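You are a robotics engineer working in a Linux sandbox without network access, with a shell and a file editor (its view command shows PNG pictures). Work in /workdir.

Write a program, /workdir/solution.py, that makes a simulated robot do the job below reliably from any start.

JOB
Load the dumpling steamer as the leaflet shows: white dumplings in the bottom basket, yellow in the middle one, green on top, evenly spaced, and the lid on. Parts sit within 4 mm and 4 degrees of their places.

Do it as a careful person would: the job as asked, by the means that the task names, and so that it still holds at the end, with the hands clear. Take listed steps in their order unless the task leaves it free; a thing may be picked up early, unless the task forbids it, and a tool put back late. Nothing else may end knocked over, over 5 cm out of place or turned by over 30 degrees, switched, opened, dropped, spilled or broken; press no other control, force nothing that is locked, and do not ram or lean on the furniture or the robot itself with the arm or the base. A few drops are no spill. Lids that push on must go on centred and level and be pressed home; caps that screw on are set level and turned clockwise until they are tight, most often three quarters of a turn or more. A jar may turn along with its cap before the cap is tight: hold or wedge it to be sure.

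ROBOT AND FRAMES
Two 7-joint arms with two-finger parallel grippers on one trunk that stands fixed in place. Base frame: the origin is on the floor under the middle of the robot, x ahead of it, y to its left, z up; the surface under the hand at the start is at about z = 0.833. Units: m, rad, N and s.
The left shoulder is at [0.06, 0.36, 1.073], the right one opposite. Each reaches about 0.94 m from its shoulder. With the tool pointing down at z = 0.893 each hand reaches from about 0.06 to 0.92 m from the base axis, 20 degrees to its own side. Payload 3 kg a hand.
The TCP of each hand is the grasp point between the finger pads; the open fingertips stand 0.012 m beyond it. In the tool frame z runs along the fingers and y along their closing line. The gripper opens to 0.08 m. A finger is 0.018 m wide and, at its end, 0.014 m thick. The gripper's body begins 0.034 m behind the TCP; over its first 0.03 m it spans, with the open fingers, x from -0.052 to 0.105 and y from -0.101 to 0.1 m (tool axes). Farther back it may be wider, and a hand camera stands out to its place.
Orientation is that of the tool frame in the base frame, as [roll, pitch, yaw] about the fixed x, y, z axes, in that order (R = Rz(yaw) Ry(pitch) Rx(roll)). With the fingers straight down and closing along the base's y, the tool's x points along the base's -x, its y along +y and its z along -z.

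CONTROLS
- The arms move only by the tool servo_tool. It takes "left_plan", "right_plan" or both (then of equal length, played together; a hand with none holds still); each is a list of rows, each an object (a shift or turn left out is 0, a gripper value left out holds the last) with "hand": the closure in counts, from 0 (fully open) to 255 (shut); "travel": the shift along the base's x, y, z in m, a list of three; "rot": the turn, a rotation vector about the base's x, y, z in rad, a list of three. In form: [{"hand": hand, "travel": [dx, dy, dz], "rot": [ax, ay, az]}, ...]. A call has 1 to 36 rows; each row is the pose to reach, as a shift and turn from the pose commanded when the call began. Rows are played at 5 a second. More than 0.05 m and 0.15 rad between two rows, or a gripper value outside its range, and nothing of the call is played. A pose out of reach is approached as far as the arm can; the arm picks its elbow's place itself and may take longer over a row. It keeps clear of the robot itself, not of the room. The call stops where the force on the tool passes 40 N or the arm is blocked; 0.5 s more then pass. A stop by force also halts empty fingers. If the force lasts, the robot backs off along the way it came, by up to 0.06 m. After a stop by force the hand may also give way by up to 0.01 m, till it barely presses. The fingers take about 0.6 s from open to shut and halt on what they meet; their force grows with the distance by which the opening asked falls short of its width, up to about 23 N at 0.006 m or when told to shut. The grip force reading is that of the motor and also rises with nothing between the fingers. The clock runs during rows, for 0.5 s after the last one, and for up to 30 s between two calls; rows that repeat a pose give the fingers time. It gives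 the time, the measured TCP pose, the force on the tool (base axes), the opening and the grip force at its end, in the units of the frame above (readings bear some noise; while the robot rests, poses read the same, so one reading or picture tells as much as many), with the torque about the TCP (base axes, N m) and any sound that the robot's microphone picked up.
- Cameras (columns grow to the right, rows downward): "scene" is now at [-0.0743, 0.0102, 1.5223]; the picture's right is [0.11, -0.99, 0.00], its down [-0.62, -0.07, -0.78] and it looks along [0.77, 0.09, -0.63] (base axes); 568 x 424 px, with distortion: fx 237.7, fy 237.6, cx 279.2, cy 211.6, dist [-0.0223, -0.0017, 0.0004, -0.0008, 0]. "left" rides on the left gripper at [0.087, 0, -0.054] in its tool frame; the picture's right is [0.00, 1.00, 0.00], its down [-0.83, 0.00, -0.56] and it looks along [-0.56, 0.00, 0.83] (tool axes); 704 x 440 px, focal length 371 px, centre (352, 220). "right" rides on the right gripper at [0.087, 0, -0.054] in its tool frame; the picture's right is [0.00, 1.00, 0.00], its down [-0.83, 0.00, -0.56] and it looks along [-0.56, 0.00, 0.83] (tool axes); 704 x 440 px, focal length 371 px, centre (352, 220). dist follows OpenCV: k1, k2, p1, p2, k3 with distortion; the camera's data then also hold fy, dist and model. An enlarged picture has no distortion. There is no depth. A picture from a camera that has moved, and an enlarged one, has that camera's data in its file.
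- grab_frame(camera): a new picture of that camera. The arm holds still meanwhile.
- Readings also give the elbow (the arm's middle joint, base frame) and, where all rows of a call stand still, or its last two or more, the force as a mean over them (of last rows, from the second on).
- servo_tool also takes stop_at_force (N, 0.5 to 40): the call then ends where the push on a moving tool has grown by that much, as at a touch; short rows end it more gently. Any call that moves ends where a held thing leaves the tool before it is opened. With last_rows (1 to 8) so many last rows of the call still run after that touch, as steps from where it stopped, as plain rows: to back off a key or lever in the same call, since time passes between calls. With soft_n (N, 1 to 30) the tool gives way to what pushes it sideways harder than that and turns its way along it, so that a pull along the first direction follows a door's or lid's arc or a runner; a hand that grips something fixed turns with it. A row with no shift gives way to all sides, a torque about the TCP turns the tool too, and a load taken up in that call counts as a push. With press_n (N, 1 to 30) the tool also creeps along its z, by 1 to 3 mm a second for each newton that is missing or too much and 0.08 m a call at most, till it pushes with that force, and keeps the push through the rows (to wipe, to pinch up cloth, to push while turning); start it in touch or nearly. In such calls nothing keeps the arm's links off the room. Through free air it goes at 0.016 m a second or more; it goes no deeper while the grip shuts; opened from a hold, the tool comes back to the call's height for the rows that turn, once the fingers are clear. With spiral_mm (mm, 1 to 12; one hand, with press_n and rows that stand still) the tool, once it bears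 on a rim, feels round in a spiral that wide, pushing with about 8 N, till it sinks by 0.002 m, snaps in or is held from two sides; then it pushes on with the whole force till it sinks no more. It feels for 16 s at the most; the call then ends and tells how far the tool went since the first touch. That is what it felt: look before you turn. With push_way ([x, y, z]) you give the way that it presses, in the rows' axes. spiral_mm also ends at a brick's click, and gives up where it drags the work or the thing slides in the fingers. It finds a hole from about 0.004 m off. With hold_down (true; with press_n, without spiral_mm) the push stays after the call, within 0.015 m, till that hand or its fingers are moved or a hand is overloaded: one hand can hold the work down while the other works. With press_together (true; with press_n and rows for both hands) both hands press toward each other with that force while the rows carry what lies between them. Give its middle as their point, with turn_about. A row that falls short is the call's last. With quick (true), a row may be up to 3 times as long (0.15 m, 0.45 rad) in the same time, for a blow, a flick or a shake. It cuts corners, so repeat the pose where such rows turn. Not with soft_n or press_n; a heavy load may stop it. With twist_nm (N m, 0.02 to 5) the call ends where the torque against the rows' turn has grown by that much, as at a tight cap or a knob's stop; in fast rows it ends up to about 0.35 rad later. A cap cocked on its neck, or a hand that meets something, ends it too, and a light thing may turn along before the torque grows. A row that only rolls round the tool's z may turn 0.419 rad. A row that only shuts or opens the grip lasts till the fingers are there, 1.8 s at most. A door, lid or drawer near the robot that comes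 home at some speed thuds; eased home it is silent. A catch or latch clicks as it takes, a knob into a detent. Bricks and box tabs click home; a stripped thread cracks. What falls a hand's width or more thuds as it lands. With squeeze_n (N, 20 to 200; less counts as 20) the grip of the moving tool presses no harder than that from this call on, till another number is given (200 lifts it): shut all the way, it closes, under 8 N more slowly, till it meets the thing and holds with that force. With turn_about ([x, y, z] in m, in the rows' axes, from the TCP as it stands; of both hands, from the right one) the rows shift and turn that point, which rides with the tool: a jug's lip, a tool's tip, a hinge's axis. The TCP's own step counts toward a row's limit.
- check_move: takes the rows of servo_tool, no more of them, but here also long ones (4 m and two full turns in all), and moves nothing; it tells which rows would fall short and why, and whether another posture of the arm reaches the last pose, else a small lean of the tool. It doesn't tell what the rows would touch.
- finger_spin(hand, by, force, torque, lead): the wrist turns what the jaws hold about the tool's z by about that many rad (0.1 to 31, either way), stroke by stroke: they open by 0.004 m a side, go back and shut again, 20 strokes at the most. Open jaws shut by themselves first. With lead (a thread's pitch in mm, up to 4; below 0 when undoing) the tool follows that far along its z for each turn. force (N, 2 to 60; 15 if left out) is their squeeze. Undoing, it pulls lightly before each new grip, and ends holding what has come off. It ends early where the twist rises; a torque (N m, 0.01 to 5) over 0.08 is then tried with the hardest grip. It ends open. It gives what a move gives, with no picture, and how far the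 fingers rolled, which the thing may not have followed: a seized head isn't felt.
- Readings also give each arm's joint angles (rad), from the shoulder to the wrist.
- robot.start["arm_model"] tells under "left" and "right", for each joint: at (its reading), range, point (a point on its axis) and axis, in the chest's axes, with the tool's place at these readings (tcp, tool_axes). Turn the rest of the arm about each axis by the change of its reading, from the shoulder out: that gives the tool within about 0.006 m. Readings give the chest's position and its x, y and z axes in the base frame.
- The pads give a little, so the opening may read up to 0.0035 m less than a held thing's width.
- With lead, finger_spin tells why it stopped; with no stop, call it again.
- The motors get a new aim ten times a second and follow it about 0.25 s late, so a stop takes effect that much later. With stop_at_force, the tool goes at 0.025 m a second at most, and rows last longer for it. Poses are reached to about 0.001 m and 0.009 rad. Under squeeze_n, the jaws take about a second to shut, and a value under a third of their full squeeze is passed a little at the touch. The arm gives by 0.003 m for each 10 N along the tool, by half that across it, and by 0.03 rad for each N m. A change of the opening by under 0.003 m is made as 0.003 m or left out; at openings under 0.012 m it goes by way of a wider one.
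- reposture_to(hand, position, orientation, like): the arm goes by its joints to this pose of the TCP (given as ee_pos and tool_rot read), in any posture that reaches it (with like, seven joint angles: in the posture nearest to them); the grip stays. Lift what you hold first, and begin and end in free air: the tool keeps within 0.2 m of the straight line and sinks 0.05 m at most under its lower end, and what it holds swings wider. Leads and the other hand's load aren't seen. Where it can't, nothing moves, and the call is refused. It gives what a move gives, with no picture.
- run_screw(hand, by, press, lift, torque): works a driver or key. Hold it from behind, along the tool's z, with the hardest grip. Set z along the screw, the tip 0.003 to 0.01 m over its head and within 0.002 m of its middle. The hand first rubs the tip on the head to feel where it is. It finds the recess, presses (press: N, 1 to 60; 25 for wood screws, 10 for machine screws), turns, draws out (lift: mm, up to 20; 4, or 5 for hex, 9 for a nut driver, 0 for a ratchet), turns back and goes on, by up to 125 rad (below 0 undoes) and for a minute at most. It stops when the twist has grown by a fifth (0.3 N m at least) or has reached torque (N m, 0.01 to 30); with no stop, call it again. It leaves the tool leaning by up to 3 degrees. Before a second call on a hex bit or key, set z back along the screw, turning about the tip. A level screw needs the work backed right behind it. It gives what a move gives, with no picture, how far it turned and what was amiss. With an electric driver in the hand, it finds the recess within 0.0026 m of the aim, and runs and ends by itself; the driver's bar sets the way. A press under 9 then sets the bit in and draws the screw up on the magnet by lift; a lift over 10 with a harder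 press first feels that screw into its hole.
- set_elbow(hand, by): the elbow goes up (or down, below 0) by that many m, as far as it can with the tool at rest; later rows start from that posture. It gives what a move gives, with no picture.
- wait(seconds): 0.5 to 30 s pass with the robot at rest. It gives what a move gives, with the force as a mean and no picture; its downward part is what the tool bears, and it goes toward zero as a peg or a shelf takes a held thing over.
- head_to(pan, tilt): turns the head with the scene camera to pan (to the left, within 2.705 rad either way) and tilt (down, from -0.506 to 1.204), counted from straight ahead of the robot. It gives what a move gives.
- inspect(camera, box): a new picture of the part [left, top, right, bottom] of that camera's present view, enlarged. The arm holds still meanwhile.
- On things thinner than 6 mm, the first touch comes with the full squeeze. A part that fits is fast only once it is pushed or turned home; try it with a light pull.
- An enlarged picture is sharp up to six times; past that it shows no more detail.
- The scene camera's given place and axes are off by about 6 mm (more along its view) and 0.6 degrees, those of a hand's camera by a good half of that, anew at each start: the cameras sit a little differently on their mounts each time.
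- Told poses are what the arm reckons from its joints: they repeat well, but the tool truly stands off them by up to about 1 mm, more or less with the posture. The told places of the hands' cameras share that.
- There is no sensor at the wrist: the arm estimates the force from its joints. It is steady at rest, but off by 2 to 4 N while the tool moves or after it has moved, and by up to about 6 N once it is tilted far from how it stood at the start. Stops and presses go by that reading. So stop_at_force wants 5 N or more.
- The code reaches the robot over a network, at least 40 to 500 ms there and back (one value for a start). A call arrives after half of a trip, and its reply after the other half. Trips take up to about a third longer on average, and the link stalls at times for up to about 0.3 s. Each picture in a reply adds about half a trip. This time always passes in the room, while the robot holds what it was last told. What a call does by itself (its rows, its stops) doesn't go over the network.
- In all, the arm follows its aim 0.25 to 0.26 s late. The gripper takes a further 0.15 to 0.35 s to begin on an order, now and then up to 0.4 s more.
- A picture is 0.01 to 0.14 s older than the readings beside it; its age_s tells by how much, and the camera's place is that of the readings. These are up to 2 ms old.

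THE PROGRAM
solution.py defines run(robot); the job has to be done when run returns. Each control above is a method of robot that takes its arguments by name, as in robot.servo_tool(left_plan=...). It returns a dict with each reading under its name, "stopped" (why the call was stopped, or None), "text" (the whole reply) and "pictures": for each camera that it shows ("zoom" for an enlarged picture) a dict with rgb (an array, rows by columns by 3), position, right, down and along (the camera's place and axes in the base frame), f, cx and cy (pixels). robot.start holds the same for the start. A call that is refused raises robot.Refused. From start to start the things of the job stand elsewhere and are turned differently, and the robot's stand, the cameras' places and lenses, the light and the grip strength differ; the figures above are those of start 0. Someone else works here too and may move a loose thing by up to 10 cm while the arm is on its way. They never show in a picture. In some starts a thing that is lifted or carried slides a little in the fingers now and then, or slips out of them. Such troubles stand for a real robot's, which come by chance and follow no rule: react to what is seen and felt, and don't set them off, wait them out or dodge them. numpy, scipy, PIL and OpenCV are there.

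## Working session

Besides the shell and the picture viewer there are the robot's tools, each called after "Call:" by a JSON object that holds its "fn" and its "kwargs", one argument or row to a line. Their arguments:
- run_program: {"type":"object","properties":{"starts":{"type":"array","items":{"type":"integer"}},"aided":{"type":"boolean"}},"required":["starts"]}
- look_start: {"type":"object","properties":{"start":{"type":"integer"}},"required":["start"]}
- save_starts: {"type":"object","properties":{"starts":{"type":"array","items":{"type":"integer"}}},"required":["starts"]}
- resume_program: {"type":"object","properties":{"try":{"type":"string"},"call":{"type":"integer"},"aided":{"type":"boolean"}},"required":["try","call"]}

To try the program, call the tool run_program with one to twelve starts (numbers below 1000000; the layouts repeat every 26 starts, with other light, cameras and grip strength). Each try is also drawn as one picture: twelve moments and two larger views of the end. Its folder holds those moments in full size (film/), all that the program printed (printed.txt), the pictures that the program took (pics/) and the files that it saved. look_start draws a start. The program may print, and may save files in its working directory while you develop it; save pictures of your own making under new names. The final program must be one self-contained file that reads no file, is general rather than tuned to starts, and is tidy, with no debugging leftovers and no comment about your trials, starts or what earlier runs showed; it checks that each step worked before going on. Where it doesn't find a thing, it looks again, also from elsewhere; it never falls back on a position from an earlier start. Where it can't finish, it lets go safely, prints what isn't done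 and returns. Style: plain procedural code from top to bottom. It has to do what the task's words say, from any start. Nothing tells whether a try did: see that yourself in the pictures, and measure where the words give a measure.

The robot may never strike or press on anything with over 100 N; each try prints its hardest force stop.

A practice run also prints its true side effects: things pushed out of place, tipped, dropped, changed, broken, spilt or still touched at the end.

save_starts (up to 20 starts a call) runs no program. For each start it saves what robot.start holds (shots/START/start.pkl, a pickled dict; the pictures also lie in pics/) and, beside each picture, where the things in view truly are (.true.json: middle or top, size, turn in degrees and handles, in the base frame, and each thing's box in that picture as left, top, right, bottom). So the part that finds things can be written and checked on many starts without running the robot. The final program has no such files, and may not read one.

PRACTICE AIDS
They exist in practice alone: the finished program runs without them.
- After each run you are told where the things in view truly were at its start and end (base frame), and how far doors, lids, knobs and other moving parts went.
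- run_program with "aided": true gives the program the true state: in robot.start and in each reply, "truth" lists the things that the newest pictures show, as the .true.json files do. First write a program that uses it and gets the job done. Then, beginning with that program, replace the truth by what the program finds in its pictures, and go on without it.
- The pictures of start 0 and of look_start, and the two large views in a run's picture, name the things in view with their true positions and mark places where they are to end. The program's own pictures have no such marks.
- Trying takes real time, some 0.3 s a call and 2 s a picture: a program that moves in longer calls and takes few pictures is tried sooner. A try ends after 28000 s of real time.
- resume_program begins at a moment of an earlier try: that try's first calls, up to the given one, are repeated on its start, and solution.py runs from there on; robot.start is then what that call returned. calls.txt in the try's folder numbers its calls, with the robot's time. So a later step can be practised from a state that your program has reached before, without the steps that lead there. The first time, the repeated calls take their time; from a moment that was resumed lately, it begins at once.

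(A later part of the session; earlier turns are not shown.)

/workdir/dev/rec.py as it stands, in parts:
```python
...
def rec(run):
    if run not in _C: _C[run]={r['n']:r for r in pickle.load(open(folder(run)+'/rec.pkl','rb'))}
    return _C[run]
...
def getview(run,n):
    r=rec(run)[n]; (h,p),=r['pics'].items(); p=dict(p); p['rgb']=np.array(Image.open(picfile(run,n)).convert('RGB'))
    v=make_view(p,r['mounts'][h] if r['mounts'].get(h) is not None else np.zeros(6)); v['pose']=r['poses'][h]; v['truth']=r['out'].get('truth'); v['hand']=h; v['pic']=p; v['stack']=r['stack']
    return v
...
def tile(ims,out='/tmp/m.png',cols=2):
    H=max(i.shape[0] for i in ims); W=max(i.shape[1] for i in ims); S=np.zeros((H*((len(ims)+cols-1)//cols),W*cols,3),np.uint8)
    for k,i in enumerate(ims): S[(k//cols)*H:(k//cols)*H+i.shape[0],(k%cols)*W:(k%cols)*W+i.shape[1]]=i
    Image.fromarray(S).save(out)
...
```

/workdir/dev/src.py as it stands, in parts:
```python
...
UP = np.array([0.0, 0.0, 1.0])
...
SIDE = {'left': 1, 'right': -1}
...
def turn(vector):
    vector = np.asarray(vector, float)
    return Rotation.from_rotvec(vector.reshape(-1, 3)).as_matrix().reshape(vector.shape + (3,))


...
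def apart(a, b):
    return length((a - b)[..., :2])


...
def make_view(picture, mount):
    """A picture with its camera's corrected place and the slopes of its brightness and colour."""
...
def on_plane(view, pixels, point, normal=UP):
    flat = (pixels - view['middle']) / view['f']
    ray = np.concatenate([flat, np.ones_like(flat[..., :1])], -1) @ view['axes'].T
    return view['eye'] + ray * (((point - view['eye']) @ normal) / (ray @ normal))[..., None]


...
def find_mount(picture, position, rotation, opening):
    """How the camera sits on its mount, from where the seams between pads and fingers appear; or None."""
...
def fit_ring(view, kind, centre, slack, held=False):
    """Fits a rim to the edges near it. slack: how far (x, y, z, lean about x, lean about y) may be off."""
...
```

```bash
cd /workdir && sed -n 800,1200p dev/src.py
```

```text
            usable = np.flatnonzero(np.isfinite(picks))
            for angle in (needed, needed - np.sign(needed) * period, needed / 2, 0.0) if len(usable) else ():
                spin = turn(angle * UP)
                puts = merit(job, hand, seat + offsets[usable] @ spin.T, spin @ rotations[usable], OPEN[kind],
                             {'centre': seat}, 0.015)
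                score = picks[usable] + puts - 0.01 * abs(tilts[usable]) - 0.002 * abs(angle - needed)
                score -= 0.1 * abs(wrap(angle - needed, period)) + 0.05 * apart(part['centre'], seat * [0.8, 1, 1])
                if score.max() > best:
                    best, i = score.max(), usable[score.argmax()]
                    plan = {'hand': hand, 'part': part, 'offset': offsets[i], 'rotation': rotations[i], 'spin': spin}
    return plan


def sight_ring(job, hand, ring, offset, rotation):
    """Goes to just above a grip on a ring; gives how far off the ring is seen from there, or None if it is gone."""
    if not travel(job, hand, ring['centre'] + offset + 0.07 * UP, rotation):
        return None
    lean = 0.05 if ring['axis'][2] < 0.9995 else 1e-4
    found = nearest(find_rings(look(job, hand), ring['kind'], ring['centre'], 0.02, lean)[:1], ring['centre'], 0.007)
    return None if found is None else (found['centre'] - ring['centre']) * [1, 1, 0]


def held_part(job, hand, kind, grip):
    """The centre and axis of the held part in the tool frame: those of grip, unless it is seen to have slid."""
    here, facing = pose(job, hand)
    view = look(job, hand)
    fits = [fit_ring(view, kind, here + facing @ grip[0] - sag * UP, [0.003, 0.003, 0.004, 0.04, 0.04], True)
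            for sag in (0.0, 0.004, 0.009)]
    ring = max(fits, key=lambda fit: fit['support'])
    centre, axis = facing.T @ (ring['centre'] - here), facing.T @ ring['axis']
    slid = length(centre - grip[0]) > 0.0025 or length(axis - grip[1]) > 0.03
    return (centre, axis) if slid and ring['support'] > 0.2 else grip


def carry_part(job, plan):
    """Takes a basket or the lid and seats it on the stack; one that won't seat goes back where it was.

    Seat and part are both sighted from the same place above the grip, so that the camera's errors cancel.
    """
    hand, part, kind = plan['hand'], plan['part'], plan['part']['kind']
    lean, seat, put = leaning(part['axis']), seat_of(job, kind), plan['spin'] @ plan['rotation']
    on_stack = apart(part['centre'], seat) < 0.05
    set_opening(job, hand, OPEN[kind])
    seat_shift = None if on_stack else sight_ring(job, hand, job['stack'][-1], plan['spin'] @ plan['offset'], put)
    shift = sight_ring(job, hand, part, lean @ plan['offset'], lean @ plan['rotation'])
    if shift is None or (seat_shift is None and not on_stack):
        return
    seat, centre = seat + (shift if on_stack else seat_shift), part['centre'] + shift
    if (lower(job, hand, centre + lean @ plan['offset'], lean @ plan['rotation']) > 0.004
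            or not 0.0025 < set_opening(job, hand, 0.0) < 0.028):
        let_go(job, hand, OPEN[kind])
        return
    origin = pose(job, hand)
    grip = (origin[1].T @ (centre - origin[0]), plan['rotation'].T @ UP)
    grip[0][1] = -plan['offset'] @ plan['rotation'][:, 1]
    job['things'] = [thing for thing in job['things'] if thing is not part]
    job['load'] = [np.r_[grip[0] + (0.075 - HEIGHT[kind]) * grip[1], 0.075]]
    if lift(job, hand, 0.02) and travel(job, hand, seat - put @ grip[0] + 0.025 * UP, put):
        for nudge in np.vstack([np.zeros((2, 3)), 0.0025 * circle(4)]):
            grip = held_part(job, hand, kind, grip)
            put = leaning(put @ grip[1]).T @ put
            if lower(job, hand, seat + nudge - put @ grip[0] - 0.001 * UP, put) < 0.0045 and holding(job, hand):
                let_go(job, hand, OPEN[kind])
                return
            if not lift(job, hand, 0.018):
                break
    put_back(job, hand, origin, OPEN[kind])


def seated(job, play):
    """Whether the top part sits level and right down on the one below, within play of where it belongs."""
    top = job['stack'][-1]
    seat = seat_of({'stack': job['stack'][:-1]}, top['kind'])
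    return abs(top['centre'][2] - seat[2]) < 0.003 and top['axis'][2] > np.cos(0.035) and apart(top['centre'], seat) < play


def stack_part(job, kind):
    """Puts a basket or the lid on the stack, with its slats or weave in line with the handles."""
    count, corrections = len(job['stack']) + 1, 0
    for _ in range(8):
        if len(job['stack']) < count:
            plan = survey(job, kind, 1) and plan_part(job, loose(job, kind))
            part = plan and look_closely(job, plan['hand'], plan['part'])
            plan = part and plan_part(job, [part])
            if not plan or not look_at_stack(job, plan['hand'], kind) or len(job['stack']) == count:
                continue
        else:
            corrections += 1
            job['inside'] = []
            plan = plan_part(job, [job['stack'].pop()])
        if not plan:
            return False
        carry_part(job, plan)
        if not look_at_stack(job, plan['hand'], kind):
            return False
        top = job['stack'][-1]
        if len(job['stack']) == count and seated(job, 0.0018 + 0.0005 * corrections):
            if abs(wrap(top['grain'] - job['handles'], 2 * np.pi / GRAIN_FOLD[kind])) < 0.04 + 0.01 * corrections:
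                top['centre'][2] = job['stack'][-2]['centre'][2] + HEIGHT[kind] - FOOT
                return True
    return False


# ---------------------------------------------------------------- dumplings

def dumpling_grips(job, hand, dumpling, opening):
    """For each tilt to the dumpling's axis and each depth of grip: the merit and rotation of the best yaw."""
    yaws, tilts, depths = np.meshgrid(YAWS, TILTS, DEPTHS, indexing='ij')
    rotations = leaning(dumpling['axis']) @ tool(yaws, tilts)
    positions = dumpling['centre'] - depths[..., None] * rotations[..., 2]
    level = (abs(rotations[..., 2, 1]) < 0.1) & (rotations[..., 2, 2] < -0.55)
    score = np.full(yaws.shape, -np.inf)
    score[level] = merit(job, hand, positions[level], rotations[level], opening, dumpling, 0.005)
    score -= 0.01 * abs(rotations[..., 2, 1]) + 0.001 * abs(tilts) + 0.15 * depths
    best = score.argmax(0)
    return score.max(0), np.take_along_axis(rotations, best[None, :, :, None, None], 0)[0]


def best_carry(picks, puts):
    """The best grip that does for taking up and for putting down: merit, both rotations, depth."""
    both = picks[0] + puts[0]
    best = np.unravel_index(both.argmax(), both.shape)
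    return {'merit': both[best], 'pick': picks[1][best], 'put': puts[1][best], 'depth': DEPTHS[best[1]]}


def places(job):
    """The three places in the top basket, as dumplings' centres."""
    top, pot = job['stack'][-1]['centre'], job['stack'][0]['centre']
    middle = top + (pot - top) * [0.5, 0.5, 0] + (WAIST - FLOOR) * UP
    return middle + PLACE_RADIUS * spokes(job['handles'] + PLACE_ANGLES)


def resting_spots(job, dumpling):
    """Free flat spots among the things on the table that both hands come near to, on the board if possible."""
    pot = job['stack'][0]['centre']
    spots = level_grid(pot * [1, 1, 0], 0.3, 0.01).reshape(-1, 3)
    inside = inside_board(job, spots)
    spots[:, 2] = TABLE + WAIST + BOARD_THICKNESS * (inside > 0)
    room = np.min([apart(spots, np.array([x, y, 0])) - outer for x, y, _, outer, _ in obstacles(job, None)], 0)
    stretch = np.max([apart(spots, shoulder) for shoulder in SHOULDER.values()], 0)
    score = room.clip(0, 0.075) - (stretch - 0.72).clip(0) + 0.03 * (inside > 0) - 0.1 * apart(spots, dumpling['centre'])
    score[(room < 0.04) | ((inside < 0.024) & (inside > -0.045)) | (spots[:, 0] < job['front'] + 0.02)] = -np.inf
    chosen = []
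    while len(chosen) < 6 and np.isfinite(score.max()):
        chosen.append(spots[score.argmax()])
        score[apart(spots, chosen[-1]) < 0.035] = -np.inf
    return chosen


def plan_dumpling(job, dumplings, targets, looked_with=None):
    """The next carry: straight to a place if any hand can, else to a spot from which one can."""
    picks = {(hand, i): dumpling_grips(job, hand, dumpling, OPEN['dumpling'])
             for hand in SIDE for i, dumpling in enumerate(dumplings)}
    others = {**job, 'inside': [d for d in job['inside'] if not any(d is moved for moved in dumplings[:1])]}
    puts = {(hand, j): dumpling_grips(others, hand, {'centre': target, 'axis': UP}, OPEN['release'])
            for hand in SIDE for j, target in enumerate(targets)}
    carries = [[max(({**best_carry(picks[hand, i], puts[hand, j]), 'hand': hand, 'dumpling': dumpling, 'target': target}
                     for hand in SIDE), key=lambda carry: carry['merit'] + 0.002 * (carry['hand'] == looked_with))
                for j, target in enumerate(targets)] for i, dumpling in enumerate(dumplings)]
    merits = np.array([[max(carry['merit'], -1) for carry in row] for row in carries])
    i, j = max(zip(*linear_sum_assignment(-merits)), key=lambda pair: merits[pair])
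    if merits[i, j] > -1:
        return {**carries[i][j], 'final': True}
    (hand, i), reachable = max(picks.items(), key=lambda item: item[1][0].max())
    for spot in resting_spots(job, dumplings[i]) if np.isfinite(reachable[0].max()) else ():
        rests = {h: dumpling_grips(job, h, {'centre': spot, 'axis': UP}, OPEN['dumpling']) for h in SIDE}
        carry = best_carry(reachable, rests[hand])
        onward = max(best_carry(rests[h], grips)['merit'] for (h, _), grips in puts.items())
        if np.isfinite(carry['merit'] + onward):
            return {**carry, 'hand': hand, 'dumpling': dumplings[i], 'target': spot, 'final': False}
    return None


def grip_gently(job, hand):
    """Closes on a dumpling in two small steps, till the pads just bear on it."""
    for touch in (0.037, 0.0362, 0.0355):
        set_opening(job, hand, set_opening(job, hand, touch) - 0.0022)
        job['readings'] = job['robot'].wait(seconds=0.5)
        if job['readings'][hand + '_finger_force'] > 0.7:
            return True
        set_opening(job, hand, OPEN['release'])
    return False


def sight_basket(job, hand):
    """How far off the top basket is seen from where the hand is, or None if it is gone."""
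    top = job['stack'][-1]['centre']
    rim = fit_ring(look(job, hand), 'basket', top, [0.004, 0.004, 0.001, 1e-4, 1e-4])
    return (rim['centre'] - top) * [1, 1, 0] if rim['support'] > 0.3 else None


def sight_dumpling(job, hand, dumpling):
    """How far off a dumpling on the table is seen from where the hand is, or None if it is gone."""
    view, slack = look(job, hand), [0.01, 0.01, 0.004]
    centre, support = fit_outline([view], dumpling['centre'], dumpling['axis'], slack)
    if support < 0.5 or apart(centre, dumpling['centre']) > 0.006:
        return None
    return fit_outline([view, dumpling['view']], dumpling['centre'], dumpling['axis'], slack)[0] - dumpling['centre']


def carry_dumpling(job, plan):
    """Takes a dumpling and sets it down at the plan's target; True if it was let go there."""
    hand, dumpling, grip = plan['hand'], plan['dumpling'], plan['depth'] * UP
    in_basket = any(dumpling is other for other in job['inside'])
    width = OPEN['release'] if in_basket else OPEN['dumpling']
    position, target = dumpling['centre'] - plan['pick'] @ grip, plan['target'] - plan['put'] @ grip
    set_opening(job, hand, width)
    if not travel(job, hand, position + (0.075 if in_basket else 0.05) * UP, plan['pick']):
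        return False
    shift = sight_basket(job, hand) if in_basket else sight_dumpling(job, hand, dumpling)
    if shift is None:
        return False
    if lower(job, hand, position + shift, plan['pick']) > 0.004 or not grip_gently(job, hand):
        let_go(job, hand, width)
        return False
    origin = pose(job, hand)
    job['things'] = [thing for thing in job['things'] if thing is not dumpling]
    job['inside'] = [thing for thing in job['inside'] if thing is not dumpling]
    job['load'] = [np.r_[grip + plan['put'].T @ (0.011 * UP), 0.02]]
    if lift(job, hand, 0.045) and travel(job, hand, target + (0.075 if plan['final'] else 0.04) * UP, plan['put']):
        shift = sight_basket(job, hand) if plan['final'] else np.zeros(3)
        if shift is not None and lower(job, hand, target + shift - 0.0005 * UP, plan['put']) < 0.005:
            let_go(job, hand, OPEN['release'])
            return True
    put_back(job, hand, origin, OPEN['release'])
    return False


def fill_basket(job, colour):
    """Brings three dumplings of a colour to their places in the top basket."""
    corrections, outdated = 0, True
    for _ in range(18):
        targets, strays = [], list(job['inside'])
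        for place in places(job):
            dumpling = nearest([d for d in strays if d['axis'] is UP], place, min(0.0024 + 0.0003 * corrections, 0.0036))
            strays = [d for d in strays if d is not dumpling]
            targets += [place] * (dumpling is None)
        if not targets:
            return True
        if strays:
            corrections += 1
            plan = plan_dumpling(job, strays[:1], [min(targets, key=lambda place: apart(place, strays[0]['centre']))])
        else:
            if outdated or len(loose(job, colour)) < len(targets):
                survey(job, colour, len(targets))
            plan = loose(job, colour) and plan_dumpling(job, loose(job, colour), targets)
            if plan:
                hand = plan['hand']
                dumpling = look_closely(job, hand, plan['dumpling'])
                plan = dumpling and plan_dumpling(job, [dumpling], [plan['target']] if plan['final'] else targets, hand)
        placed = bool(plan) and carry_dumpling(job, plan) and plan['final']
        outdated = not placed
        if not look_at_stack(job, plan['hand'] if plan else 'left', None, len(job['inside']) + placed):
            return False
    return False


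# ---------------------------------------------------------------- the job

def run(robot):
    job = {'robot': robot, 'readings': robot.start, 'mounts': {}, 'busy': set(SIDE), 'load': [],
           'things': [], 'mistakes': [], 'board': None, 'stack': [], 'handles': None, 'inside': [], 'front': None}
    steps = [(stack_part, 'basket'), (fill_basket, 'white'), (stack_part, 'basket'), (fill_basket, 'yellow'),
             (stack_part, 'basket'), (fill_basket, 'green'), (stack_part, 'lid')]
    if calibrate(job, 'left') and calibrate(job, 'right') and find_pot(job):
        survey(job, 'basket', 3)
        survey(job, 'lid', 1)
        job['front'] = min(thing['centre'][0] - (0.019 if thing['kind'] in COLOURS else 0.072)
                           for thing in job['things'] + job['stack'])
        while steps and steps[0][0](job, steps[0][1]):
            steps.pop(0)
    for hand in list(job['busy']):
        park(job, hand)
    print('Not done: ' + ', '.join(what for _, what in steps) if steps else 'The steamer is loaded.')
```

```bash
cd /workdir && cat dev/wrap.py dev/mk.sh dev/rec.py dev/ed.py dev/t20.py; ls dev runs
```

```text
# ================= debug wrapper
import pickle as _pk, time as _time, traceback as _tb
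_D = {'n': 0, 'stack': [], 'rec': [], 'truth': None, 't': 0.0, 'job': None, 'f': None}
np.set_printoptions(precision=4, suppress=True, linewidth=220)
def _log(*a):
    _D['f'].write('%3d %6.1f %s%s\n' % (_D['n'], _D['t'], '  ' * len(_D['stack']), ' '.join(str(x) for x in a))); _D['f'].flush()
class _Proxy:
    def __init__(s, r): s.r = r; s.start = r.start; s.Refused = r.Refused
    def __getattr__(s, name):
        def call(**kw):
            _D['n'] += 1
            out = getattr(s.r, name)(**kw)
            _D['t'] = out.get('time_s', _D['t'])
            if 'truth' in out and name == 'grab_frame': _D['truth'] = out['truth']
            job = _D['job']
            _D['rec'].append({'n': _D['n'], 'name': name, 'stack': list(_D['stack']), 'kw': kw, 'out': {k: v for k, v in out.items() if k != 'pictures'},
                              'pics': {c: {k: v for k, v in p.items() if k != 'rgb'} for c, p in out.get('pictures', {}).items()},
                              'mounts': dict(job['mounts']) if job else {}, 'poses': {h: pose(job, h) for h in SIDE} if job else {}})
            if name in ('servo_tool', 'wait'):
                h = 'left' if 'left_plan' in kw else 'right' if 'right_plan' in kw else _D.get('h', 'left'); _D['h'] = h
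                R = Rotation.from_euler('xyz', out[h + '_tool_rot']).as_matrix()
                _log('.', name[:5], h, len(kw.get(h + '_plan', [])), np.array(out[h + '_ee_pos']), _desc(R), 'open %.1f ff %.1f' % (out[h + '_opening'] * 1e3, out[h + '_finger_force']),
                     'F', np.round(out[h + '_wrist_force'], 1), ('STOP ' + out['stopped'][:60]) if out['stopped'] else '', 'SHORT' if 'short' in out['text'] else '',
                     [l for l in out['text'].split('\n') if 'sound' in l or 'heard' in l] or '')
            else: _log('.', name, kw)
            return out
        return call
def _desc(R): return '%.0f/%.0f' % (np.degrees(np.arctan2(-R[0, 1], R[1, 1])), np.degrees(np.arcsin(-R[2, 0])))
def _tr(t):
    T = [x for x in _D['truth'] or [] if t['kind'] in x['name'] and apart(np.array(x['centre']), t['centre']) < 0.03]
    if not T: return ''
    off = 0.005 if t['kind'] in COLOURS else 0
    x = min(T, key=lambda x: length(np.array(x['centre']) - t['centre'] - (0.005 if off else -0.025) * UP))
    z = x['centre'][2] - 0.005 if off else x['foot_top_z'][1] - (0.017 if t['kind'] == 'lid' else 0)
    return ' [err %s yaw %s tilt %s]' % (np.round((t['centre'] - np.r_[x['centre'][:2], z]) * 1e3, 1), x['yaw'], x['tilt'])
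def _s(x):
    if isinstance(x, dict) and 'kind' in x:
        return '<%s %s lean %.1f sup %.2f%s%s>%s' % (x['kind'], x['centre'], np.degrees(np.arccos(min(1, x.get('axis', UP)[2]))), x.get('support', -1),
            ' grain %.1f' % np.degrees(x['grain']) if x.get('grain') is not None else '', ' crown %.2f' % x['crown'] if 'crown' in x else '', _tr(x))
    if isinstance(x, dict) and 'pick' in x: return 'PLAN %s %s pick %s put %s depth %.4f merit %.4f target %s final %s' % (x['hand'], _s(x['dumpling']), _desc(x['pick']), _desc(x['put']), x['depth'], x['merit'], x['target'], x['final'])
    if isinstance(x, dict) and 'spin' in x: return 'PLAN %s %s pick %s put %s' % (x['hand'], _s(x['part']), _desc(x['rotation']), _desc(x['spin'] @ x['rotation']))
    if isinstance(x, dict) and 'rgb' in x: return 'view'
    if isinstance(x, dict) and 'robot' in x: return ''
    if isinstance(x, (list, tuple)): return '(' + ', '.join(_s(y) for y in x) + ')' if len(x) < 4 else '[%d]' % len(x)
    if isinstance(x, np.ndarray) and x.shape == (3, 3): return _desc(x)
    if isinstance(x, float): return '%.4f' % x
    return str(x)
def _wrap(name, quiet=False):
    f = globals()[name]
    def g(*a, **k):
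        if a and isinstance(a[0], dict) and 'robot' in a[0] and _D['job'] is None: _D['job'] = a[0]
        if not quiet: _log('>', name, *[_s(x) for x in a if not name.startswith('plan')])
        _D['stack'].append(name); t0 = _time.process_time()
        try: r = f(*a, **k)
        finally: _D['stack'].pop()
        if not quiet or quiet == 1 or r is False: _log('<', name, _s(r), 'cpu %.1f' % (_time.process_time() - t0))
        job = _D['job']
        if name == 'look_at_stack':
            for t in job['stack'][-1:] + job['inside']: _log('      =', _s(t), ('off %.1f' % (1e3 * apart(places(job), t['centre']).min())) if t['kind'] in COLOURS else '')
        if name == 'survey':
            _log('      =', ' '.join('%s(%.3f,%.3f)' % (t['kind'][:3], *t['centre'][:2]) for t in job['things']), job['board'])
        if name == 'find_pot': _log('      =', [_s(t) for t in job['stack']], np.degrees(job['handles'] or 0), job['mounts'])
        if name in ('fill_basket', 'stack_part'):
            T = [t for t in _D['truth'] or [] if 'board' not in t['name'] and apart(np.array(t['centre']), job['stack'][0]['centre']) < 0.07]
            _log('      TRUTH', [(t['name'][:9], t['centre'], t['yaw'], t['tilt']) for t in T])
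        return r
    globals()[name] = g
for _n in _LOUD.split():
    if _n in globals(): _wrap(_n)
for _n in _RESULT.split():
    if _n in globals(): _wrap(_n, 1)
for _n in 'move travel'.split(): _wrap(_n, 2)
_run = run
def run(robot):
    _D['f'] = open('log.txt', 'w')
    try: _run(_Proxy(robot))
    except Exception: _log(_tb.format_exc()); print(_tb.format_exc()[-600:])
    _pk.dump(_D['rec'], open('rec.pkl', 'wb'))
    print('calls', _D['n'], 'time', _D['t'], 'cpu %.0f' % _time.process_time())
#!/bin/bash
cd /workdir
{ cat dev/src.py; echo; echo "_LOUD='calibrate find_pot survey look_closely look_at_stack stack_part carry_part fill_basket carry_dumpling park put_back'"
echo "_RESULT='plan_part plan_dumpling held_part sight_ring sight_basket sight_dumpling grip_gently lower seated find_handles'"; cat dev/wrap.py; cat "$@" </dev/null; } > solution.py
python -m py_compile solution.py && echo made
import sys,pickle,glob,numpy as np,cv2
sys.path.insert(0,'/workdir/dev')
import src
from src import *
from PIL import Image
np.set_printoptions(precision=4,suppress=True,linewidth=200)
_C={}
def folder(run): return glob.glob('/workdir/runs/%s*'%run)[0]
def rec(run):
    if run not in _C: _C[run]={r['n']:r for r in pickle.load(open(folder(run)+'/rec.pkl','rb'))}
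    return _C[run]
def picfile(run,n):
    files=sorted([f for f in glob.glob(folder(run)+'/pics/*.png') if not f.split('/')[-1].startswith('000')],key=lambda f:int(f.split('/')[-1].split('_')[0]))
    ns=[k for k,r in rec(run).items() if r['pics']]
    return files[len(files)-len(ns)+ns.index(n)]
def getview(run,n):
    r=rec(run)[n]; (h,p),=r['pics'].items(); p=dict(p); p['rgb']=np.array(Image.open(picfile(run,n)).convert('RGB'))
    v=make_view(p,r['mounts'][h] if r['mounts'].get(h) is not None else np.zeros(6)); v['pose']=r['poses'][h]; v['truth']=r['out'].get('truth'); v['hand']=h; v['pic']=p; v['stack']=r['stack']
    return v
def show(run,ns,out='/tmp/m.png',cols=2,w=704,rot=180):
    ims=[]
    for n in ns:
        rn,n=n if isinstance(n,tuple) else (run,n)
        f=picfile(rn,n); i=Image.open(f).convert('RGB').rotate(rot); i=np.array(i.resize((w,int(i.height*w/i.width)),Image.LANCZOS))
        cv2.putText(i,'%s:%d'%(rn,n),(5,20),0,0.6,(255,0,0),2); ims.append(i)
    tile(ims,out,cols)
def tile(ims,out='/tmp/m.png',cols=2):
    H=max(i.shape[0] for i in ims); W=max(i.shape[1] for i in ims); S=np.zeros((H*((len(ims)+cols-1)//cols),W*cols,3),np.uint8)
    for k,i in enumerate(ims): S[(k//cols)*H:(k//cols)*H+i.shape[0],(k%cols)*W:(k%cols)*W+i.shape[1]]=i
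    Image.fromarray(S).save(out)
def draw(v,pts,col=(255,0,0),im=None,s=2):
    if im is None: im=cv2.resize(v['rgb'].astype(np.uint8),None,fx=s,fy=s,interpolation=cv2.INTER_CUBIC)
    for u in project(v,pts).reshape(-1,2): cv2.circle(im,tuple(np.round((u+0.5)*s-0.5).clip(-9999,9999).astype(int).tolist()),1,col,-1)
    return im
def outline(v,c,axis=UP):
    body=np.concatenate([r*circle(60)+h*UP for r,h in DUMPLING])@leaning(axis).T
    return c+body[(project(v,c+body)@circle(60)[:,:2].T).argmax(0)]
if __name__=='__main__':
    show(sys.argv[1],[int(a) for a in sys.argv[4:]],cols=int(sys.argv[2]),w=int(sys.argv[3]))
import re
class Src:
    def __init__(s): s.t=open('/workdir/dev/src.py').read()
    def fn(s,name,new):
        m=re.search(r'^def %s\(.*?(?=^def |^# -----|\Z)'%name,s.t,re.S|re.M); assert m,name
        s.t=s.t[:m.start()]+(new.strip('\n')+'\n\n\n' if new.strip() else '')+s.t[m.end():]
    def rep(s,a,b):
        assert s.t.count(a)==1,(s.t.count(a),a); s.t=s.t.replace(a,b)
    def save(s): open('/workdir/dev/src.py','w').write(s.t.rstrip('\n')+'\n')
from rec import *
run=sys.argv[1]; R=rec(run); np.set_printoptions(precision=1)
def desc(R): return '%4.0f/%3.0f' % (np.degrees(np.arctan2(-R[0, 1], R[1, 1])), np.degrees(np.arcsin(-R[2, 0])))
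op={'left':0.08,'right':0.08}
for n,r in R.items():
    if r['name'] in('servo_tool','wait'): op={h:r['out'][h+'_opening'] for h in op}
    if r['pics'] and r['stack'] and r['stack'][-1] in('sight_basket','sight_dumpling','sight_ring'):
        v=getview(run,n); here,facing=v['pose']; h=v['hand']
        told=facing.T@(v['pic']['position']-here)*1e3
        T=sorted([t for t in v['truth'] if ('dumpling' in t['name'] and 'board' not in t['name'])],key=lambda t:length(np.array(t['centre'])-here))
        held=''
        if T and length(np.array(T[0]['centre'])-here)<0.03: held='held '+str(facing.T@(np.array(T[0]['centre'])-0.005*UP-here)*1e3)+' tilt %s'%T[0]['tilt']
        m=find_mount(v['pic'],here,facing,op[h]) if not held else None
        print(n,h,r['stack'][-1][6:],np.round(here,2).tolist(),desc(facing),'told cam',told,'mount',None if m is None else m[[0,1,2,5]]*1e3,held)
dev:
data.py
dres.pkl
ed.py
mk.sh
mounts.pkl
mounts2.pkl
plot.py
rec.py
see.py
src.py
src_v1.py
t1.py
t10.py
t11.py
t12.py
t13.py
t14.pkl
t14.py
t15.pkl
t15.py
t16.py
t17.py
t18.py
t19.py
t2.py
t20.py
t3.py
t4.py
t5.py
t6.py
t7.py
t8.py
t9.py
views.pkl
wrap.py

runs:
002_start1
004_start0
005_start0
006_start0
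007_start0
008_start0
008_start15
009_start0
009_start15
010_start15
010_start8
011_start15
012_start11
012_start25
012_start6
013_start1
013_start14
013_start21
013_start24
013_start4
013_start7
014_start0
015_start0
016_start0
```

```bash
cd /workdir/dev && export OMP_NUM_THREADS=1 OPENBLAS_NUM_THREADS=1 && cat > t21.py <<'EOF'
from rec import *
run=sys.argv[1]; R=rec(run); np.set_printoptions(precision=2)
def desc(R): return '%4.0f/%3.0f' % (np.degrees(np.arctan2(-R[0, 1], R[1, 1])), np.degrees(np.arcsin(-R[2, 0])))
for hand in SIDE:
    rows=[]
    for n,r in R.items():
        if hand in r['pics'] and r['poses']:
            p=r['pics'][hand]; here,facing=r['poses'][hand]
            A=np.column_stack([p['right'],p['down'],p['along']])
            rows.append((n,here,facing,np.array(p['position']),A))
    # model: told = here + facing@m + b
    M=np.vstack([np.hstack([f,np.eye(3)]) for _,_,f,_,_ in rows]); y=np.concatenate([p-h for _,h,_,p,_ in rows])
    x,res,*_=np.linalg.lstsq(M,y,rcond=None)
    print(hand,len(rows),'tool part',x[:3]*1e3,'base part',x[3:]*1e3,'rms',np.sqrt(np.mean((M@x-y)**2))*1e3)
    # axes: A = Rb @ facing @ Rm
    def f(v): return np.concatenate([Rotation.from_matrix(A.T@turn(v[:3])@fa@turn(v[3:])).as_rotvec() for _,_,fa,_,A in rows])
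    v0=np.r_[0,0,0,Rotation.from_matrix(rows[0][2].T@rows[0][4]).as_rotvec()]
    s=least_squares(f,v0); print('  base rot deg',np.degrees(s.x[:3]),'mount axes',np.round(turn(s.x[3:]),4).tolist(),'rms deg',np.degrees(np.sqrt(np.mean(s.fun**2))))
    for n,h,fa,p,A in rows[:60:6]: print('   ',n,desc(fa),fa.T@(p-h)*1e3,np.degrees(Rotation.from_matrix((fa@turn(s.x[3:])).T@A).as_rotvec()))
EOF
python t21.py 016; python t21.py 015 | grep -v "^    "
```

```text
left 87 tool part [ 86.63  -0.02 -53.36] base part [-1.71  1.37  0.03] rms 0.3108848075812035
  base rot deg [-0.01  0.01  0.02] mount axes [[-0.0005, -0.8268, -0.5625], [1.0, -0.0006, -0.0001], [-0.0003, -0.5625, 0.8268]] rms deg 0.06205436758041074
    1   -0/  0 [ 88.5    1.03 -53.8 ] [ 0.03  0.08 -0.07]
    24  -10/-17 [ 88.29   1.14 -52.91] [ 0.07 -0.04 -0.12]
    57 -130/-17 [ 87.05  -2.44 -53.54] [ 0.01  0.05 -0.02]
    97 -120/-34 [ 87.28  -2.39 -53.24] [-0.19  0.04 -0.13]
    134  -85/-11 [ 88.17  -1.52 -52.9 ] [-0.01  0.01 -0.06]
    184  -75/  0 [ 88.59  -0.89 -53.58] [ 0.07 -0.02  0.01]
    228   80/-34 [ 86.3    1.74 -54.  ] [-0.03  0.04  0.03]
    274   80/-34 [ 85.75   1.96 -53.95] [-0.12 -0.05 -0.01]
    308   80/-34 [ 86.45   2.54 -54.53] [ 0.03 -0.1   0.09]
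    346   45/  8 [ 86.41   2.46 -52.68] [ 0.15 -0.01 -0.04]
right 18 tool part [ 86.65   0.07 -53.72] base part [-0.41 -0.65 -1.21] rms 0.3476062767542633
  base rot deg [ 0.    0.01 -0.05] mount axes [[0.0007, -0.8268, -0.5625], [1.0, 0.0008, 0.0], [0.0004, -0.5625, 0.8268]] rms deg 0.06355496168096146
    2   -0/ -0 [ 87.    -0.31 -52.6 ] [ 0.04 -0.01  0.06]
    166  150/-34 [ 86.03   0.97 -52.16] [-0.06 -0.04  0.16]
    552  170/-34 [ 85.57   1.   -52.23] [-0.16  0.02  0.08]
left 57 tool part [ 86.58  -0.03 -53.34] base part [-1.82  1.22  0.08] rms 0.3732112143398136
  base rot deg [0.02 0.04 0.03] mount axes [[-0.0009, -0.8267, -0.5626], [1.0, -0.0009, -0.0003], [-0.0003, -0.5626, 0.8267]] rms deg 0.0815185495172713
right 4 tool part [ 43.57  -0.3  -26.35] base part [-43.57  -0.25  26.35] rms 0.22173557826083198
  base rot deg [-0.01  0.78 -0.41] mount axes [[0.0062, -0.8195, -0.5731], [1.0, 0.0053, 0.0033], [0.0004, -0.5731, 0.8195]] rms deg 0.012001162205093256
```

```bash
cd /workdir/dev && export OMP_NUM_THREADS=1 OPENBLAS_NUM_THREADS=1 && cat > t22.py <<'EOF'
from rec import *
run=sys.argv[1]; R=rec(run); np.set_printoptions(precision=1)
def desc(R): return '%4.0f/%3.0f' % (np.degrees(np.arctan2(-R[0, 1], R[1, 1])), np.degrees(np.arcsin(-R[2, 0])))
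NOM=np.array([0.0866,0,-0.0536])
B={};M={}
def fixed(v,mode):
    p=dict(v['pic']); here,facing=v['pose']; h=v['hand']
    if mode=='tcp': p['position']=here+facing@NOM
    elif mode=='bias': p['position']=p['position']-B[h]
    return p
for n in (1,2):
    v=getview(run,n); h=v['hand']; here,facing=v['pose']; B[h]=v['pic']['position']-here-facing@NOM
    for mode in('told','tcp','bias'): M[h,mode]=find_mount(fixed(v,mode),here,facing,0.08)
    print(h,B[h]*1e3,M[h,'tcp']*1e3)
E={}
for n,r in R.items():
    if r['pics'] and r['stack'] and r['stack'][-1] in('look_at_stack','sight_ring','look_closely'):
        v=getview(run,n); here,facing=v['pose']; h=v['hand']
        mid=on_plane(v,v['middle']-[0,50],0.93*UP)
        T=[t for t in v['truth'] if 'basket' in t['name'] or 'pot' in t['name']]
        if not T: continue
        t=min(T,key=lambda t:apart(np.array(t['centre']),mid)-0.1*t['centre'][2])
        c=np.r_[t['centre'][:2],t['foot_top_z'][1]]; kind='pot' if 'pot' in t['name'] else 'basket'
        if apart(c,mid)>0.09: continue
        line='%3d %5s %-13s %s %s'%(n,h,r['stack'][-1],desc(facing),kind[:3])
        for mode in('told','tcp','bias'):
            w=make_view(fixed(v,mode),M[h,mode]); ring=fit_ring(w,kind,c,[0.02,0.02,0.005,1e-4,1e-4])
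            e=(ring['centre']-c)*1e3; line+='  %s %s'%(mode,e)
            if ring['support']>0.6: E.setdefault((h,mode),[]).append(e)
        print(line,'%.2f'%ring['support'])
np.set_printoptions(precision=2)
for k,e in E.items(): print(k,len(e),np.mean(e,0),np.std(e,0))
EOF
python t22.py 016
```

```text
left [-1.9  1.   0.2] [ 3.5 -1.2  0.3  0.   0.   2.4]
right [-0.4 -0.3 -1. ] [ 0.3 -0.9  1.3  0.   0.   2.4]
 24  left look_closely   -10/-17 bas  told [-1.5  0.1 -0.9]  tcp [-1.4  0.2 -0. ]  bias [-1.1  0.6 -0.4] 1.00
 27  left look_at_stack -120/-35 pot  told [-2.9  1.1 -0.2]  tcp [0.9 0.2 0.5]  bias [0.7 0.6 0.8] 0.93
 34  left sight_ring     -60/ -0 bas  told [-2.6 -0.3 -0.2]  tcp [-0.5  0.3  0.1]  bias [-0.3  0.7 -0.3] 0.31
 49  left look_at_stack -120/-34 bas  told [-2.9  1.3 -0.8]  tcp [0.7 0.7 1.2]  bias [0.7 0.9 0.2] 0.99
 77  left look_at_stack -120/-34 bas  told [-2.7  1.2 -0.8]  tcp [0.5 0.1 0.2]  bias [0.9 0.8 0.2] 0.99
 97  left look_at_stack -120/-34 bas  told [-2.8  1.2 -0.9]  tcp [0.5 0.  0.2]  bias [0.8 0.9 0. ] 0.99
121  left look_at_stack -120/-34 bas  told [-2.9  1.3 -0.9]  tcp [1.  1.4 0.5]  bias [0.7 0.9 0.1] 0.98
141  left look_at_stack -120/-35 bas  told [-3.1  1.3 -0.7]  tcp [0.8 0.5 0.6]  bias [0.5 0.9 0.3] 1.00
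166 right look_at_stack  150/-34 bas  told [-1.5 -2.  -0.5]  tcp [-0.2 -1.1  0.4]  bias [-0.  -1.8 -0.1] 1.00
173  left look_closely  -120/-34 bas  told [-2.7  1.2 -0.9]  tcp [ 0.3 -0.   0.7]  bias [0.9 0.8 0.1] 1.00
177  left look_at_stack   80/-34 bas  told [-1.3  1.1 -0.7]  tcp [-1.2 -1.3  1. ]  bias [-0.8 -1.1  0.3] 0.99
181  left sight_ring     -20/ -0 bas  told [-0.9 -0.1 -0.9]  tcp [-0.4  0.  -0.5]  bias [-0.4  0.5 -0.8] 0.75
184  left sight_ring     -75/  0 bas  told [-2.1 -0.8 -0.9]  tcp [-0.1 -0.6 -0.6]  bias [ 0.5  0.1 -0.8] 0.75
199  left look_at_stack   80/-34 bas  told [-0.7  1.1 -0.7]  tcp [-0.5 -1.   0.3]  bias [-0.2 -1.1  0.4] 1.00
228  left look_at_stack   80/-34 bas  told [-0.5  1.4 -0.7]  tcp [-0.3 -0.6  0.3]  bias [-0.  -0.8  0.3] 0.99
251  left look_at_stack   80/-35 bas  told [-0.6  1.4 -0.7]  tcp [ 0.2 -0.7  0.4]  bias [-0.1 -0.8  0.3] 1.00
274  left look_at_stack   80/-34 bas  told [-0.3  1.6 -0.8]  tcp [ 0.1 -0.9  0.6]  bias [ 0.2 -0.7  0.1] 0.99
297  left look_at_stack   80/-34 bas  told [-0.6  1.5 -0.8]  tcp [ 0.  -0.7  0.5]  bias [-0.1 -0.8  0.2] 1.00
308  left look_at_stack   80/-34 bas  told [-0.7  1.4 -0.6]  tcp [ 0.3 -0.9 -0.1]  bias [-0.2 -0.8  0.4] 0.99
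336  left look_at_stack   80/-34 bas  told [-0.5  1.1 -0.6]  tcp [-0.5 -1.4  1. ]  bias [ 0.  -1.1  0.3] 1.00
363  left look_at_stack   80/-34 bas  told [-0.8  1.4 -1. ]  tcp [-0.5 -1.   0.5]  bias [-0.2 -0.9  0. ] 1.00
369  left look_closely    -0/-12 bas  told [-1.8 -0.1 -1. ]  tcp [-1.8 -0.2 -0.4]  bias [-1.6  0.1 -0.6] 1.00
372  left look_at_stack -130/-34 bas  told [-2.2  1.3 -1. ]  tcp [1.6 0.4 0.4]  bias [ 1.5  0.6 -0. ] 1.00
376  left sight_ring     -18/  0 bas  told [ 0.  -0.9 -1.5]  tcp [ 0.4 -0.6 -1.4]  bias [ 0.5 -0.3 -1.7] 0.71
379  left sight_ring     -40/ -0 bas  told [-1.7 -1.1 -1.1]  tcp [-0.9  0.  -0.4]  bias [-0.5  0.  -1.1] 0.67
394  left look_at_stack   80/-34 bas  told [-0.8  1.3 -0.6]  tcp [-0.4 -1.1  0.5]  bias [-0.3 -0.9  0.4] 0.99
398  left sight_ring     -30/ -0 bas  told [-0.6 -0.3 -0.7]  tcp [-0.4  0.3  0.3]  bias [ 0.2  0.5 -0.6] 0.75
413  left look_at_stack   80/-34 bas  told [-0.8  1.8 -0.9]  tcp [-0.7 -0.7  1.1]  bias [-0.3 -0.4  0.1] 1.00
425  left look_at_stack -130/-34 bas  told [-2.8  1.4 -1. ]  tcp [0.9 0.7 0.5]  bias [ 0.9  0.7 -0. ] 1.00
452  left look_at_stack   80/-34 bas  told [-1.   1.7 -1. ]  tcp [-0.8 -1.5 -0.3]  bias [-0.4 -0.5  0. ] 0.99
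473  left look_at_stack -130/-34 bas  told [-2.7  1.6 -0.7]  tcp [1.  0.2 0. ]  bias [1.  0.9 0.3] 1.00
499  left look_at_stack   80/-34 bas  told [-1.1  1.6 -0.6]  tcp [-0.6 -1.1  0.5]  bias [-0.6 -0.6  0.4] 1.00
520  left look_at_stack -130/-35 bas  told [-2.7  1.5 -0.8]  tcp [0.8 0.4 0.4]  bias [1.  0.8 0.2] 1.00
544  left look_at_stack   80/-35 bas  told [-0.9  1.7 -0.8]  tcp [-0.4 -0.5  0.3]  bias [-0.4 -0.5  0.2] 1.00
555 right look_at_stack  160/-35 bas  told [-1.5 -2.3 -0.2]  tcp [ 0.9 -2.4 -0.3]  bias [ 0.  -2.   0.2] 1.00
559 right sight_ring    -161/-30 bas  told [-0.8 -2.8 -0.5]  tcp [ 0.1 -1.3  0.4]  bias [ 0.4 -1.8 -0.2] 0.88
577 right look_at_stack  160/-34 bas  told [0.4 0.7 3.3]  tcp [-1.3  0.1  4.5]  bias [-0.4  0.4  1.7] 0.40
('left', 'told') 32 [-1.54  0.97 -0.83] [0.97 0.8  0.21]
('left', 'tcp') 32 [-0.02 -0.3   0.27] [0.77 0.7  0.52]
('left', 'bias') 32 [ 0.12 -0.03 -0.01] [0.69 0.73 0.5 ]
('right', 'told') 3 [-1.26 -2.39 -0.4 ] [0.34 0.31 0.15]
('right', 'tcp') 3 [ 0.25 -1.61  0.19] [0.49 0.57 0.34]
('right', 'bias') 3 [ 0.14 -1.87 -0.01] [0.18 0.06 0.16]
```

```bash
cd /workdir/dev && export OMP_NUM_THREADS=1 OPENBLAS_NUM_THREADS=1 && grep -n "SHORT" ../runs/01[56]*/log.txt | cut -c1-200; python - <<'EOF'
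from rec import *
R=rec('016')
k=0
for n,r in R.items():
    if 'short' in r['out'].get('text',''):
        print(n,r['out']['text'][:1500]); print(r['out']['left_joint angles']); k+=1
        if k>1: break
import pickle
s=pickle.load(open(glob.glob('/workdir/shots/0/start.pkl')[0],'rb'))
for h in SIDE: print(h,[ (j['range']) for j in s['arm_model'][h]['joints']] if 'joints' in s['arm_model'][h] else s['arm_model'][h])
EOF
```

```text
../runs/016_start0/log.txt:737:419  800.3         . servo left 23 [ 0.5275 -0.1833  1.1704] -135/-33 open 29.8 ff 0.0 F [0.2 0.7 0.1]  SHORT 
../runs/016_start0/log.txt:744:422  804.1         . servo left 25 [ 0.5275 -0.1822  1.1703] -134/-33 open 46.0 ff 0.0 F [ 0.8  0.7 -1.8]  SHORT 
../runs/016_start0/log.txt:767:431  828.7         . servo left 23 [ 0.5277 -0.1823  1.1711] -135/-33 open 46.0 ff 0.1 F [ 1.   1.2 -0.4]  SHORT 
419 time_s: 800.3
left_ee_pos: [0.5275, -0.1833, 1.1704]
left_tool_rot: [3.141, -0.579, 0.787]
left_wrist_force: [0.2, 0.7, 0.1]
left_ft_torque: [-0.01, 0.03, -0.04]
left_opening: 0.0298
left_finger_force: 0.0
left_joint angles: [0.81, 0.723, 0.431, 0.848, -0.836, 1.794, -1.302]
left_elbow: [0.2179, 0.144, 1.26]
left hand out of reach, approached as far as the arm can: row 23 (row 23: the arm would meet the other arm; short by 0.026 m and 0.105 rad)
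right_ee_pos: [0.4811, -0.4681, 1.1704]
right_tool_rot: [3.138, -0.004, -3.14]
right_wrist_force: [-1.0, 0.9, -1.4]
right_ft_torque: [-0.2, -0.03, -0.01]
right_opening: 0.0407
right_finger_force: 0.1
right_joint angles: [-0.063, -0.398, -0.161, 2.222, -0.063, 1.318, -0.197]
right_elbow: [0.012, -0.37, 1.3959]
left joints allow a turn about the tool's z of: [2.269, -3.316]
chest position: [0.0, -0.0, 1.0729]
chest axes: [[1.0, -0.0001, 0.0], [0.0001, 1.0, 0.0], [0.0, 0.0, 1.0]]
head pan, tilt: [0.113, 0.679]
[0.81, 0.723, 0.431, 0.848, -0.836, 1.794, -1.302]
422 time_s: 804.1
left_ee_pos: [0.5275, -0.1822, 1.1703]
left_tool_rot: [-3.142, -0.577, 0.805]
left_wrist_force: [0.8, 0.7, -1.8]
left_ft_torque: [0.02, -0.15, -0.11]
left_opening: 0.046
left_finger_force: 0.0
left_joint angles: [0.815, 0.733, 0.426, 0.831, -0.834, 1.808, -1.293]
left_elbow: [0.218, 0.1421, 1.258]
left hand out of reach, approached as far as the arm can: row 1 (row 1: the arm would meet the other arm; short by 0.003 m and 0.087 rad)
right_ee_pos: [0.4813, -0.4679, 1.1704]
right_tool_rot: [3.138, -0.004, -3.14]
right_wrist_force: [-0.6, 0.9, -1.5]
right_ft_torque: [-0.17, 0.05, -0.03]
right_opening: 0.0407
right_finger_force: 0.1
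right_joint angles: [-0.063, -0.398, -0.161, 2.222, -0.063, 1.318, -0.197]
right_elbow: [0.012, -0.37, 1.3959]
left joints allow a turn about the tool's z of: [2.269, -1.047]
chest position: [0.0, -0.0001, 1.0729]
chest axes: [[1.0, 0.0, 0.0], [0.0, 1.0, 0.0001], [0.0, -0.0001, 1.0]]
head pan, tilt: [0.113, 0.679]
[0.815, 0.733, 0.426, 0.831, -0.834, 1.808, -1.293]
left {'at': [0.26023, -0.12305, 0.09896, 2.04029, 0.01274, 1.224, 0.3536], 'range': [[-2.86234, 2.86234], [-1.72788, 1.72788], [-2.86234, 2.86234], [0.10472, 3.03687], [-2.86234, 2.86234], [-0.57596, 3.12414], [-3.64774, 2.07694]], 'point': [[0.06, 0.36, 0.0], [0.06, 0.36, 0.0], [0.0225, 0.37, 0.3136], [0.0992, 0.3411, 0.3237], [0.4638, 0.2052, 0.2707], [0.4638, 0.2052, 0.2707], [0.5463, 0.1747, 0.1636]], 'axis': [[0.0, 0.0, -1.0], [0.2574, 0.9663, 0.0], [0.1186, -0.0316, -0.9924], [0.3509, 0.9364, 0.0121], [-0.882, 0.3261, 0.3401], [0.3468, 0.9379, 0.0001], [0.0002, -0.0002, 1.0]], 'slides': [False, False, False, False, False, False, False], 'tcp': [0.5463, 0.1747, 0.0636], 'tool_axes': [[-1.0, 0.0005, 0.0002], [0.0005, 1.0, 0.0002], [-0.0002, 0.0002, -1.0]]}
right {'at': [0.09512, -0.16755, 0.08674, 2.1204, 0.01623, 1.18857, 0.17663], 'range': [[-2.86234, 2.86234], [-1.72788, 1.72788], [-2.86234, 2.86234], [0.10472, 3.03687], [-2.86234, 2.86234], [-0.57596, 3.12414], [-3.64774, 2.07694]], 'point': [[0.06, -0.36, 0.0], [0.06, -0.36, 0.0], [0.0075, -0.365, 0.3116], [0.0875, -0.3502, 0.3253], [0.4684, -0.2816, 0.2585], [0.4684, -0.2816, 0.2585], [0.555, -0.2662, 0.1515]], 'axis': [[0.0, 0.0, 1.0], [-0.095, 0.9955, 0.0], [-0.1661, -0.0158, 0.986], [-0.1797, 0.9836, -0.0145], [0.9136, 0.1614, -0.3732], [-0.1738, 0.9848, 0.0006], [-0.0004, 0.0005, -1.0]], 'slides': [False, False, False, False, False, False, False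], 'tcp': [0.555, -0.2662, 0.0515], 'tool_axes': [[-1.0, 0.0019, 0.0004], [0.0019, 1.0, 0.0005], [-0.0004, 0.0005, -1.0]]}
```

```bash
cd /workdir/dev && python - <<'EOF'
from rec import *
import os
print(sorted(os.listdir('/workdir/shots'),key=int))
ims=[np.array(Image.open('/workdir/shots/%d/pics/000_scene.png'%s).convert('RGB').resize((380,284))) for s in range(26)]
for s,i in enumerate(ims): cv2.putText(i,str(s),(5,20),0,0.6,(255,0,0),2)
tile(ims[:20],'/tmp/m.png',5)
EOF
```

```text
['0', '1', '2', '3', '4', '5', '6', '7', '8', '9', '10', '11', '12', '13', '14', '15', '16', '17', '18', '19', '20', '21', '22', '23', '24', '25']
```

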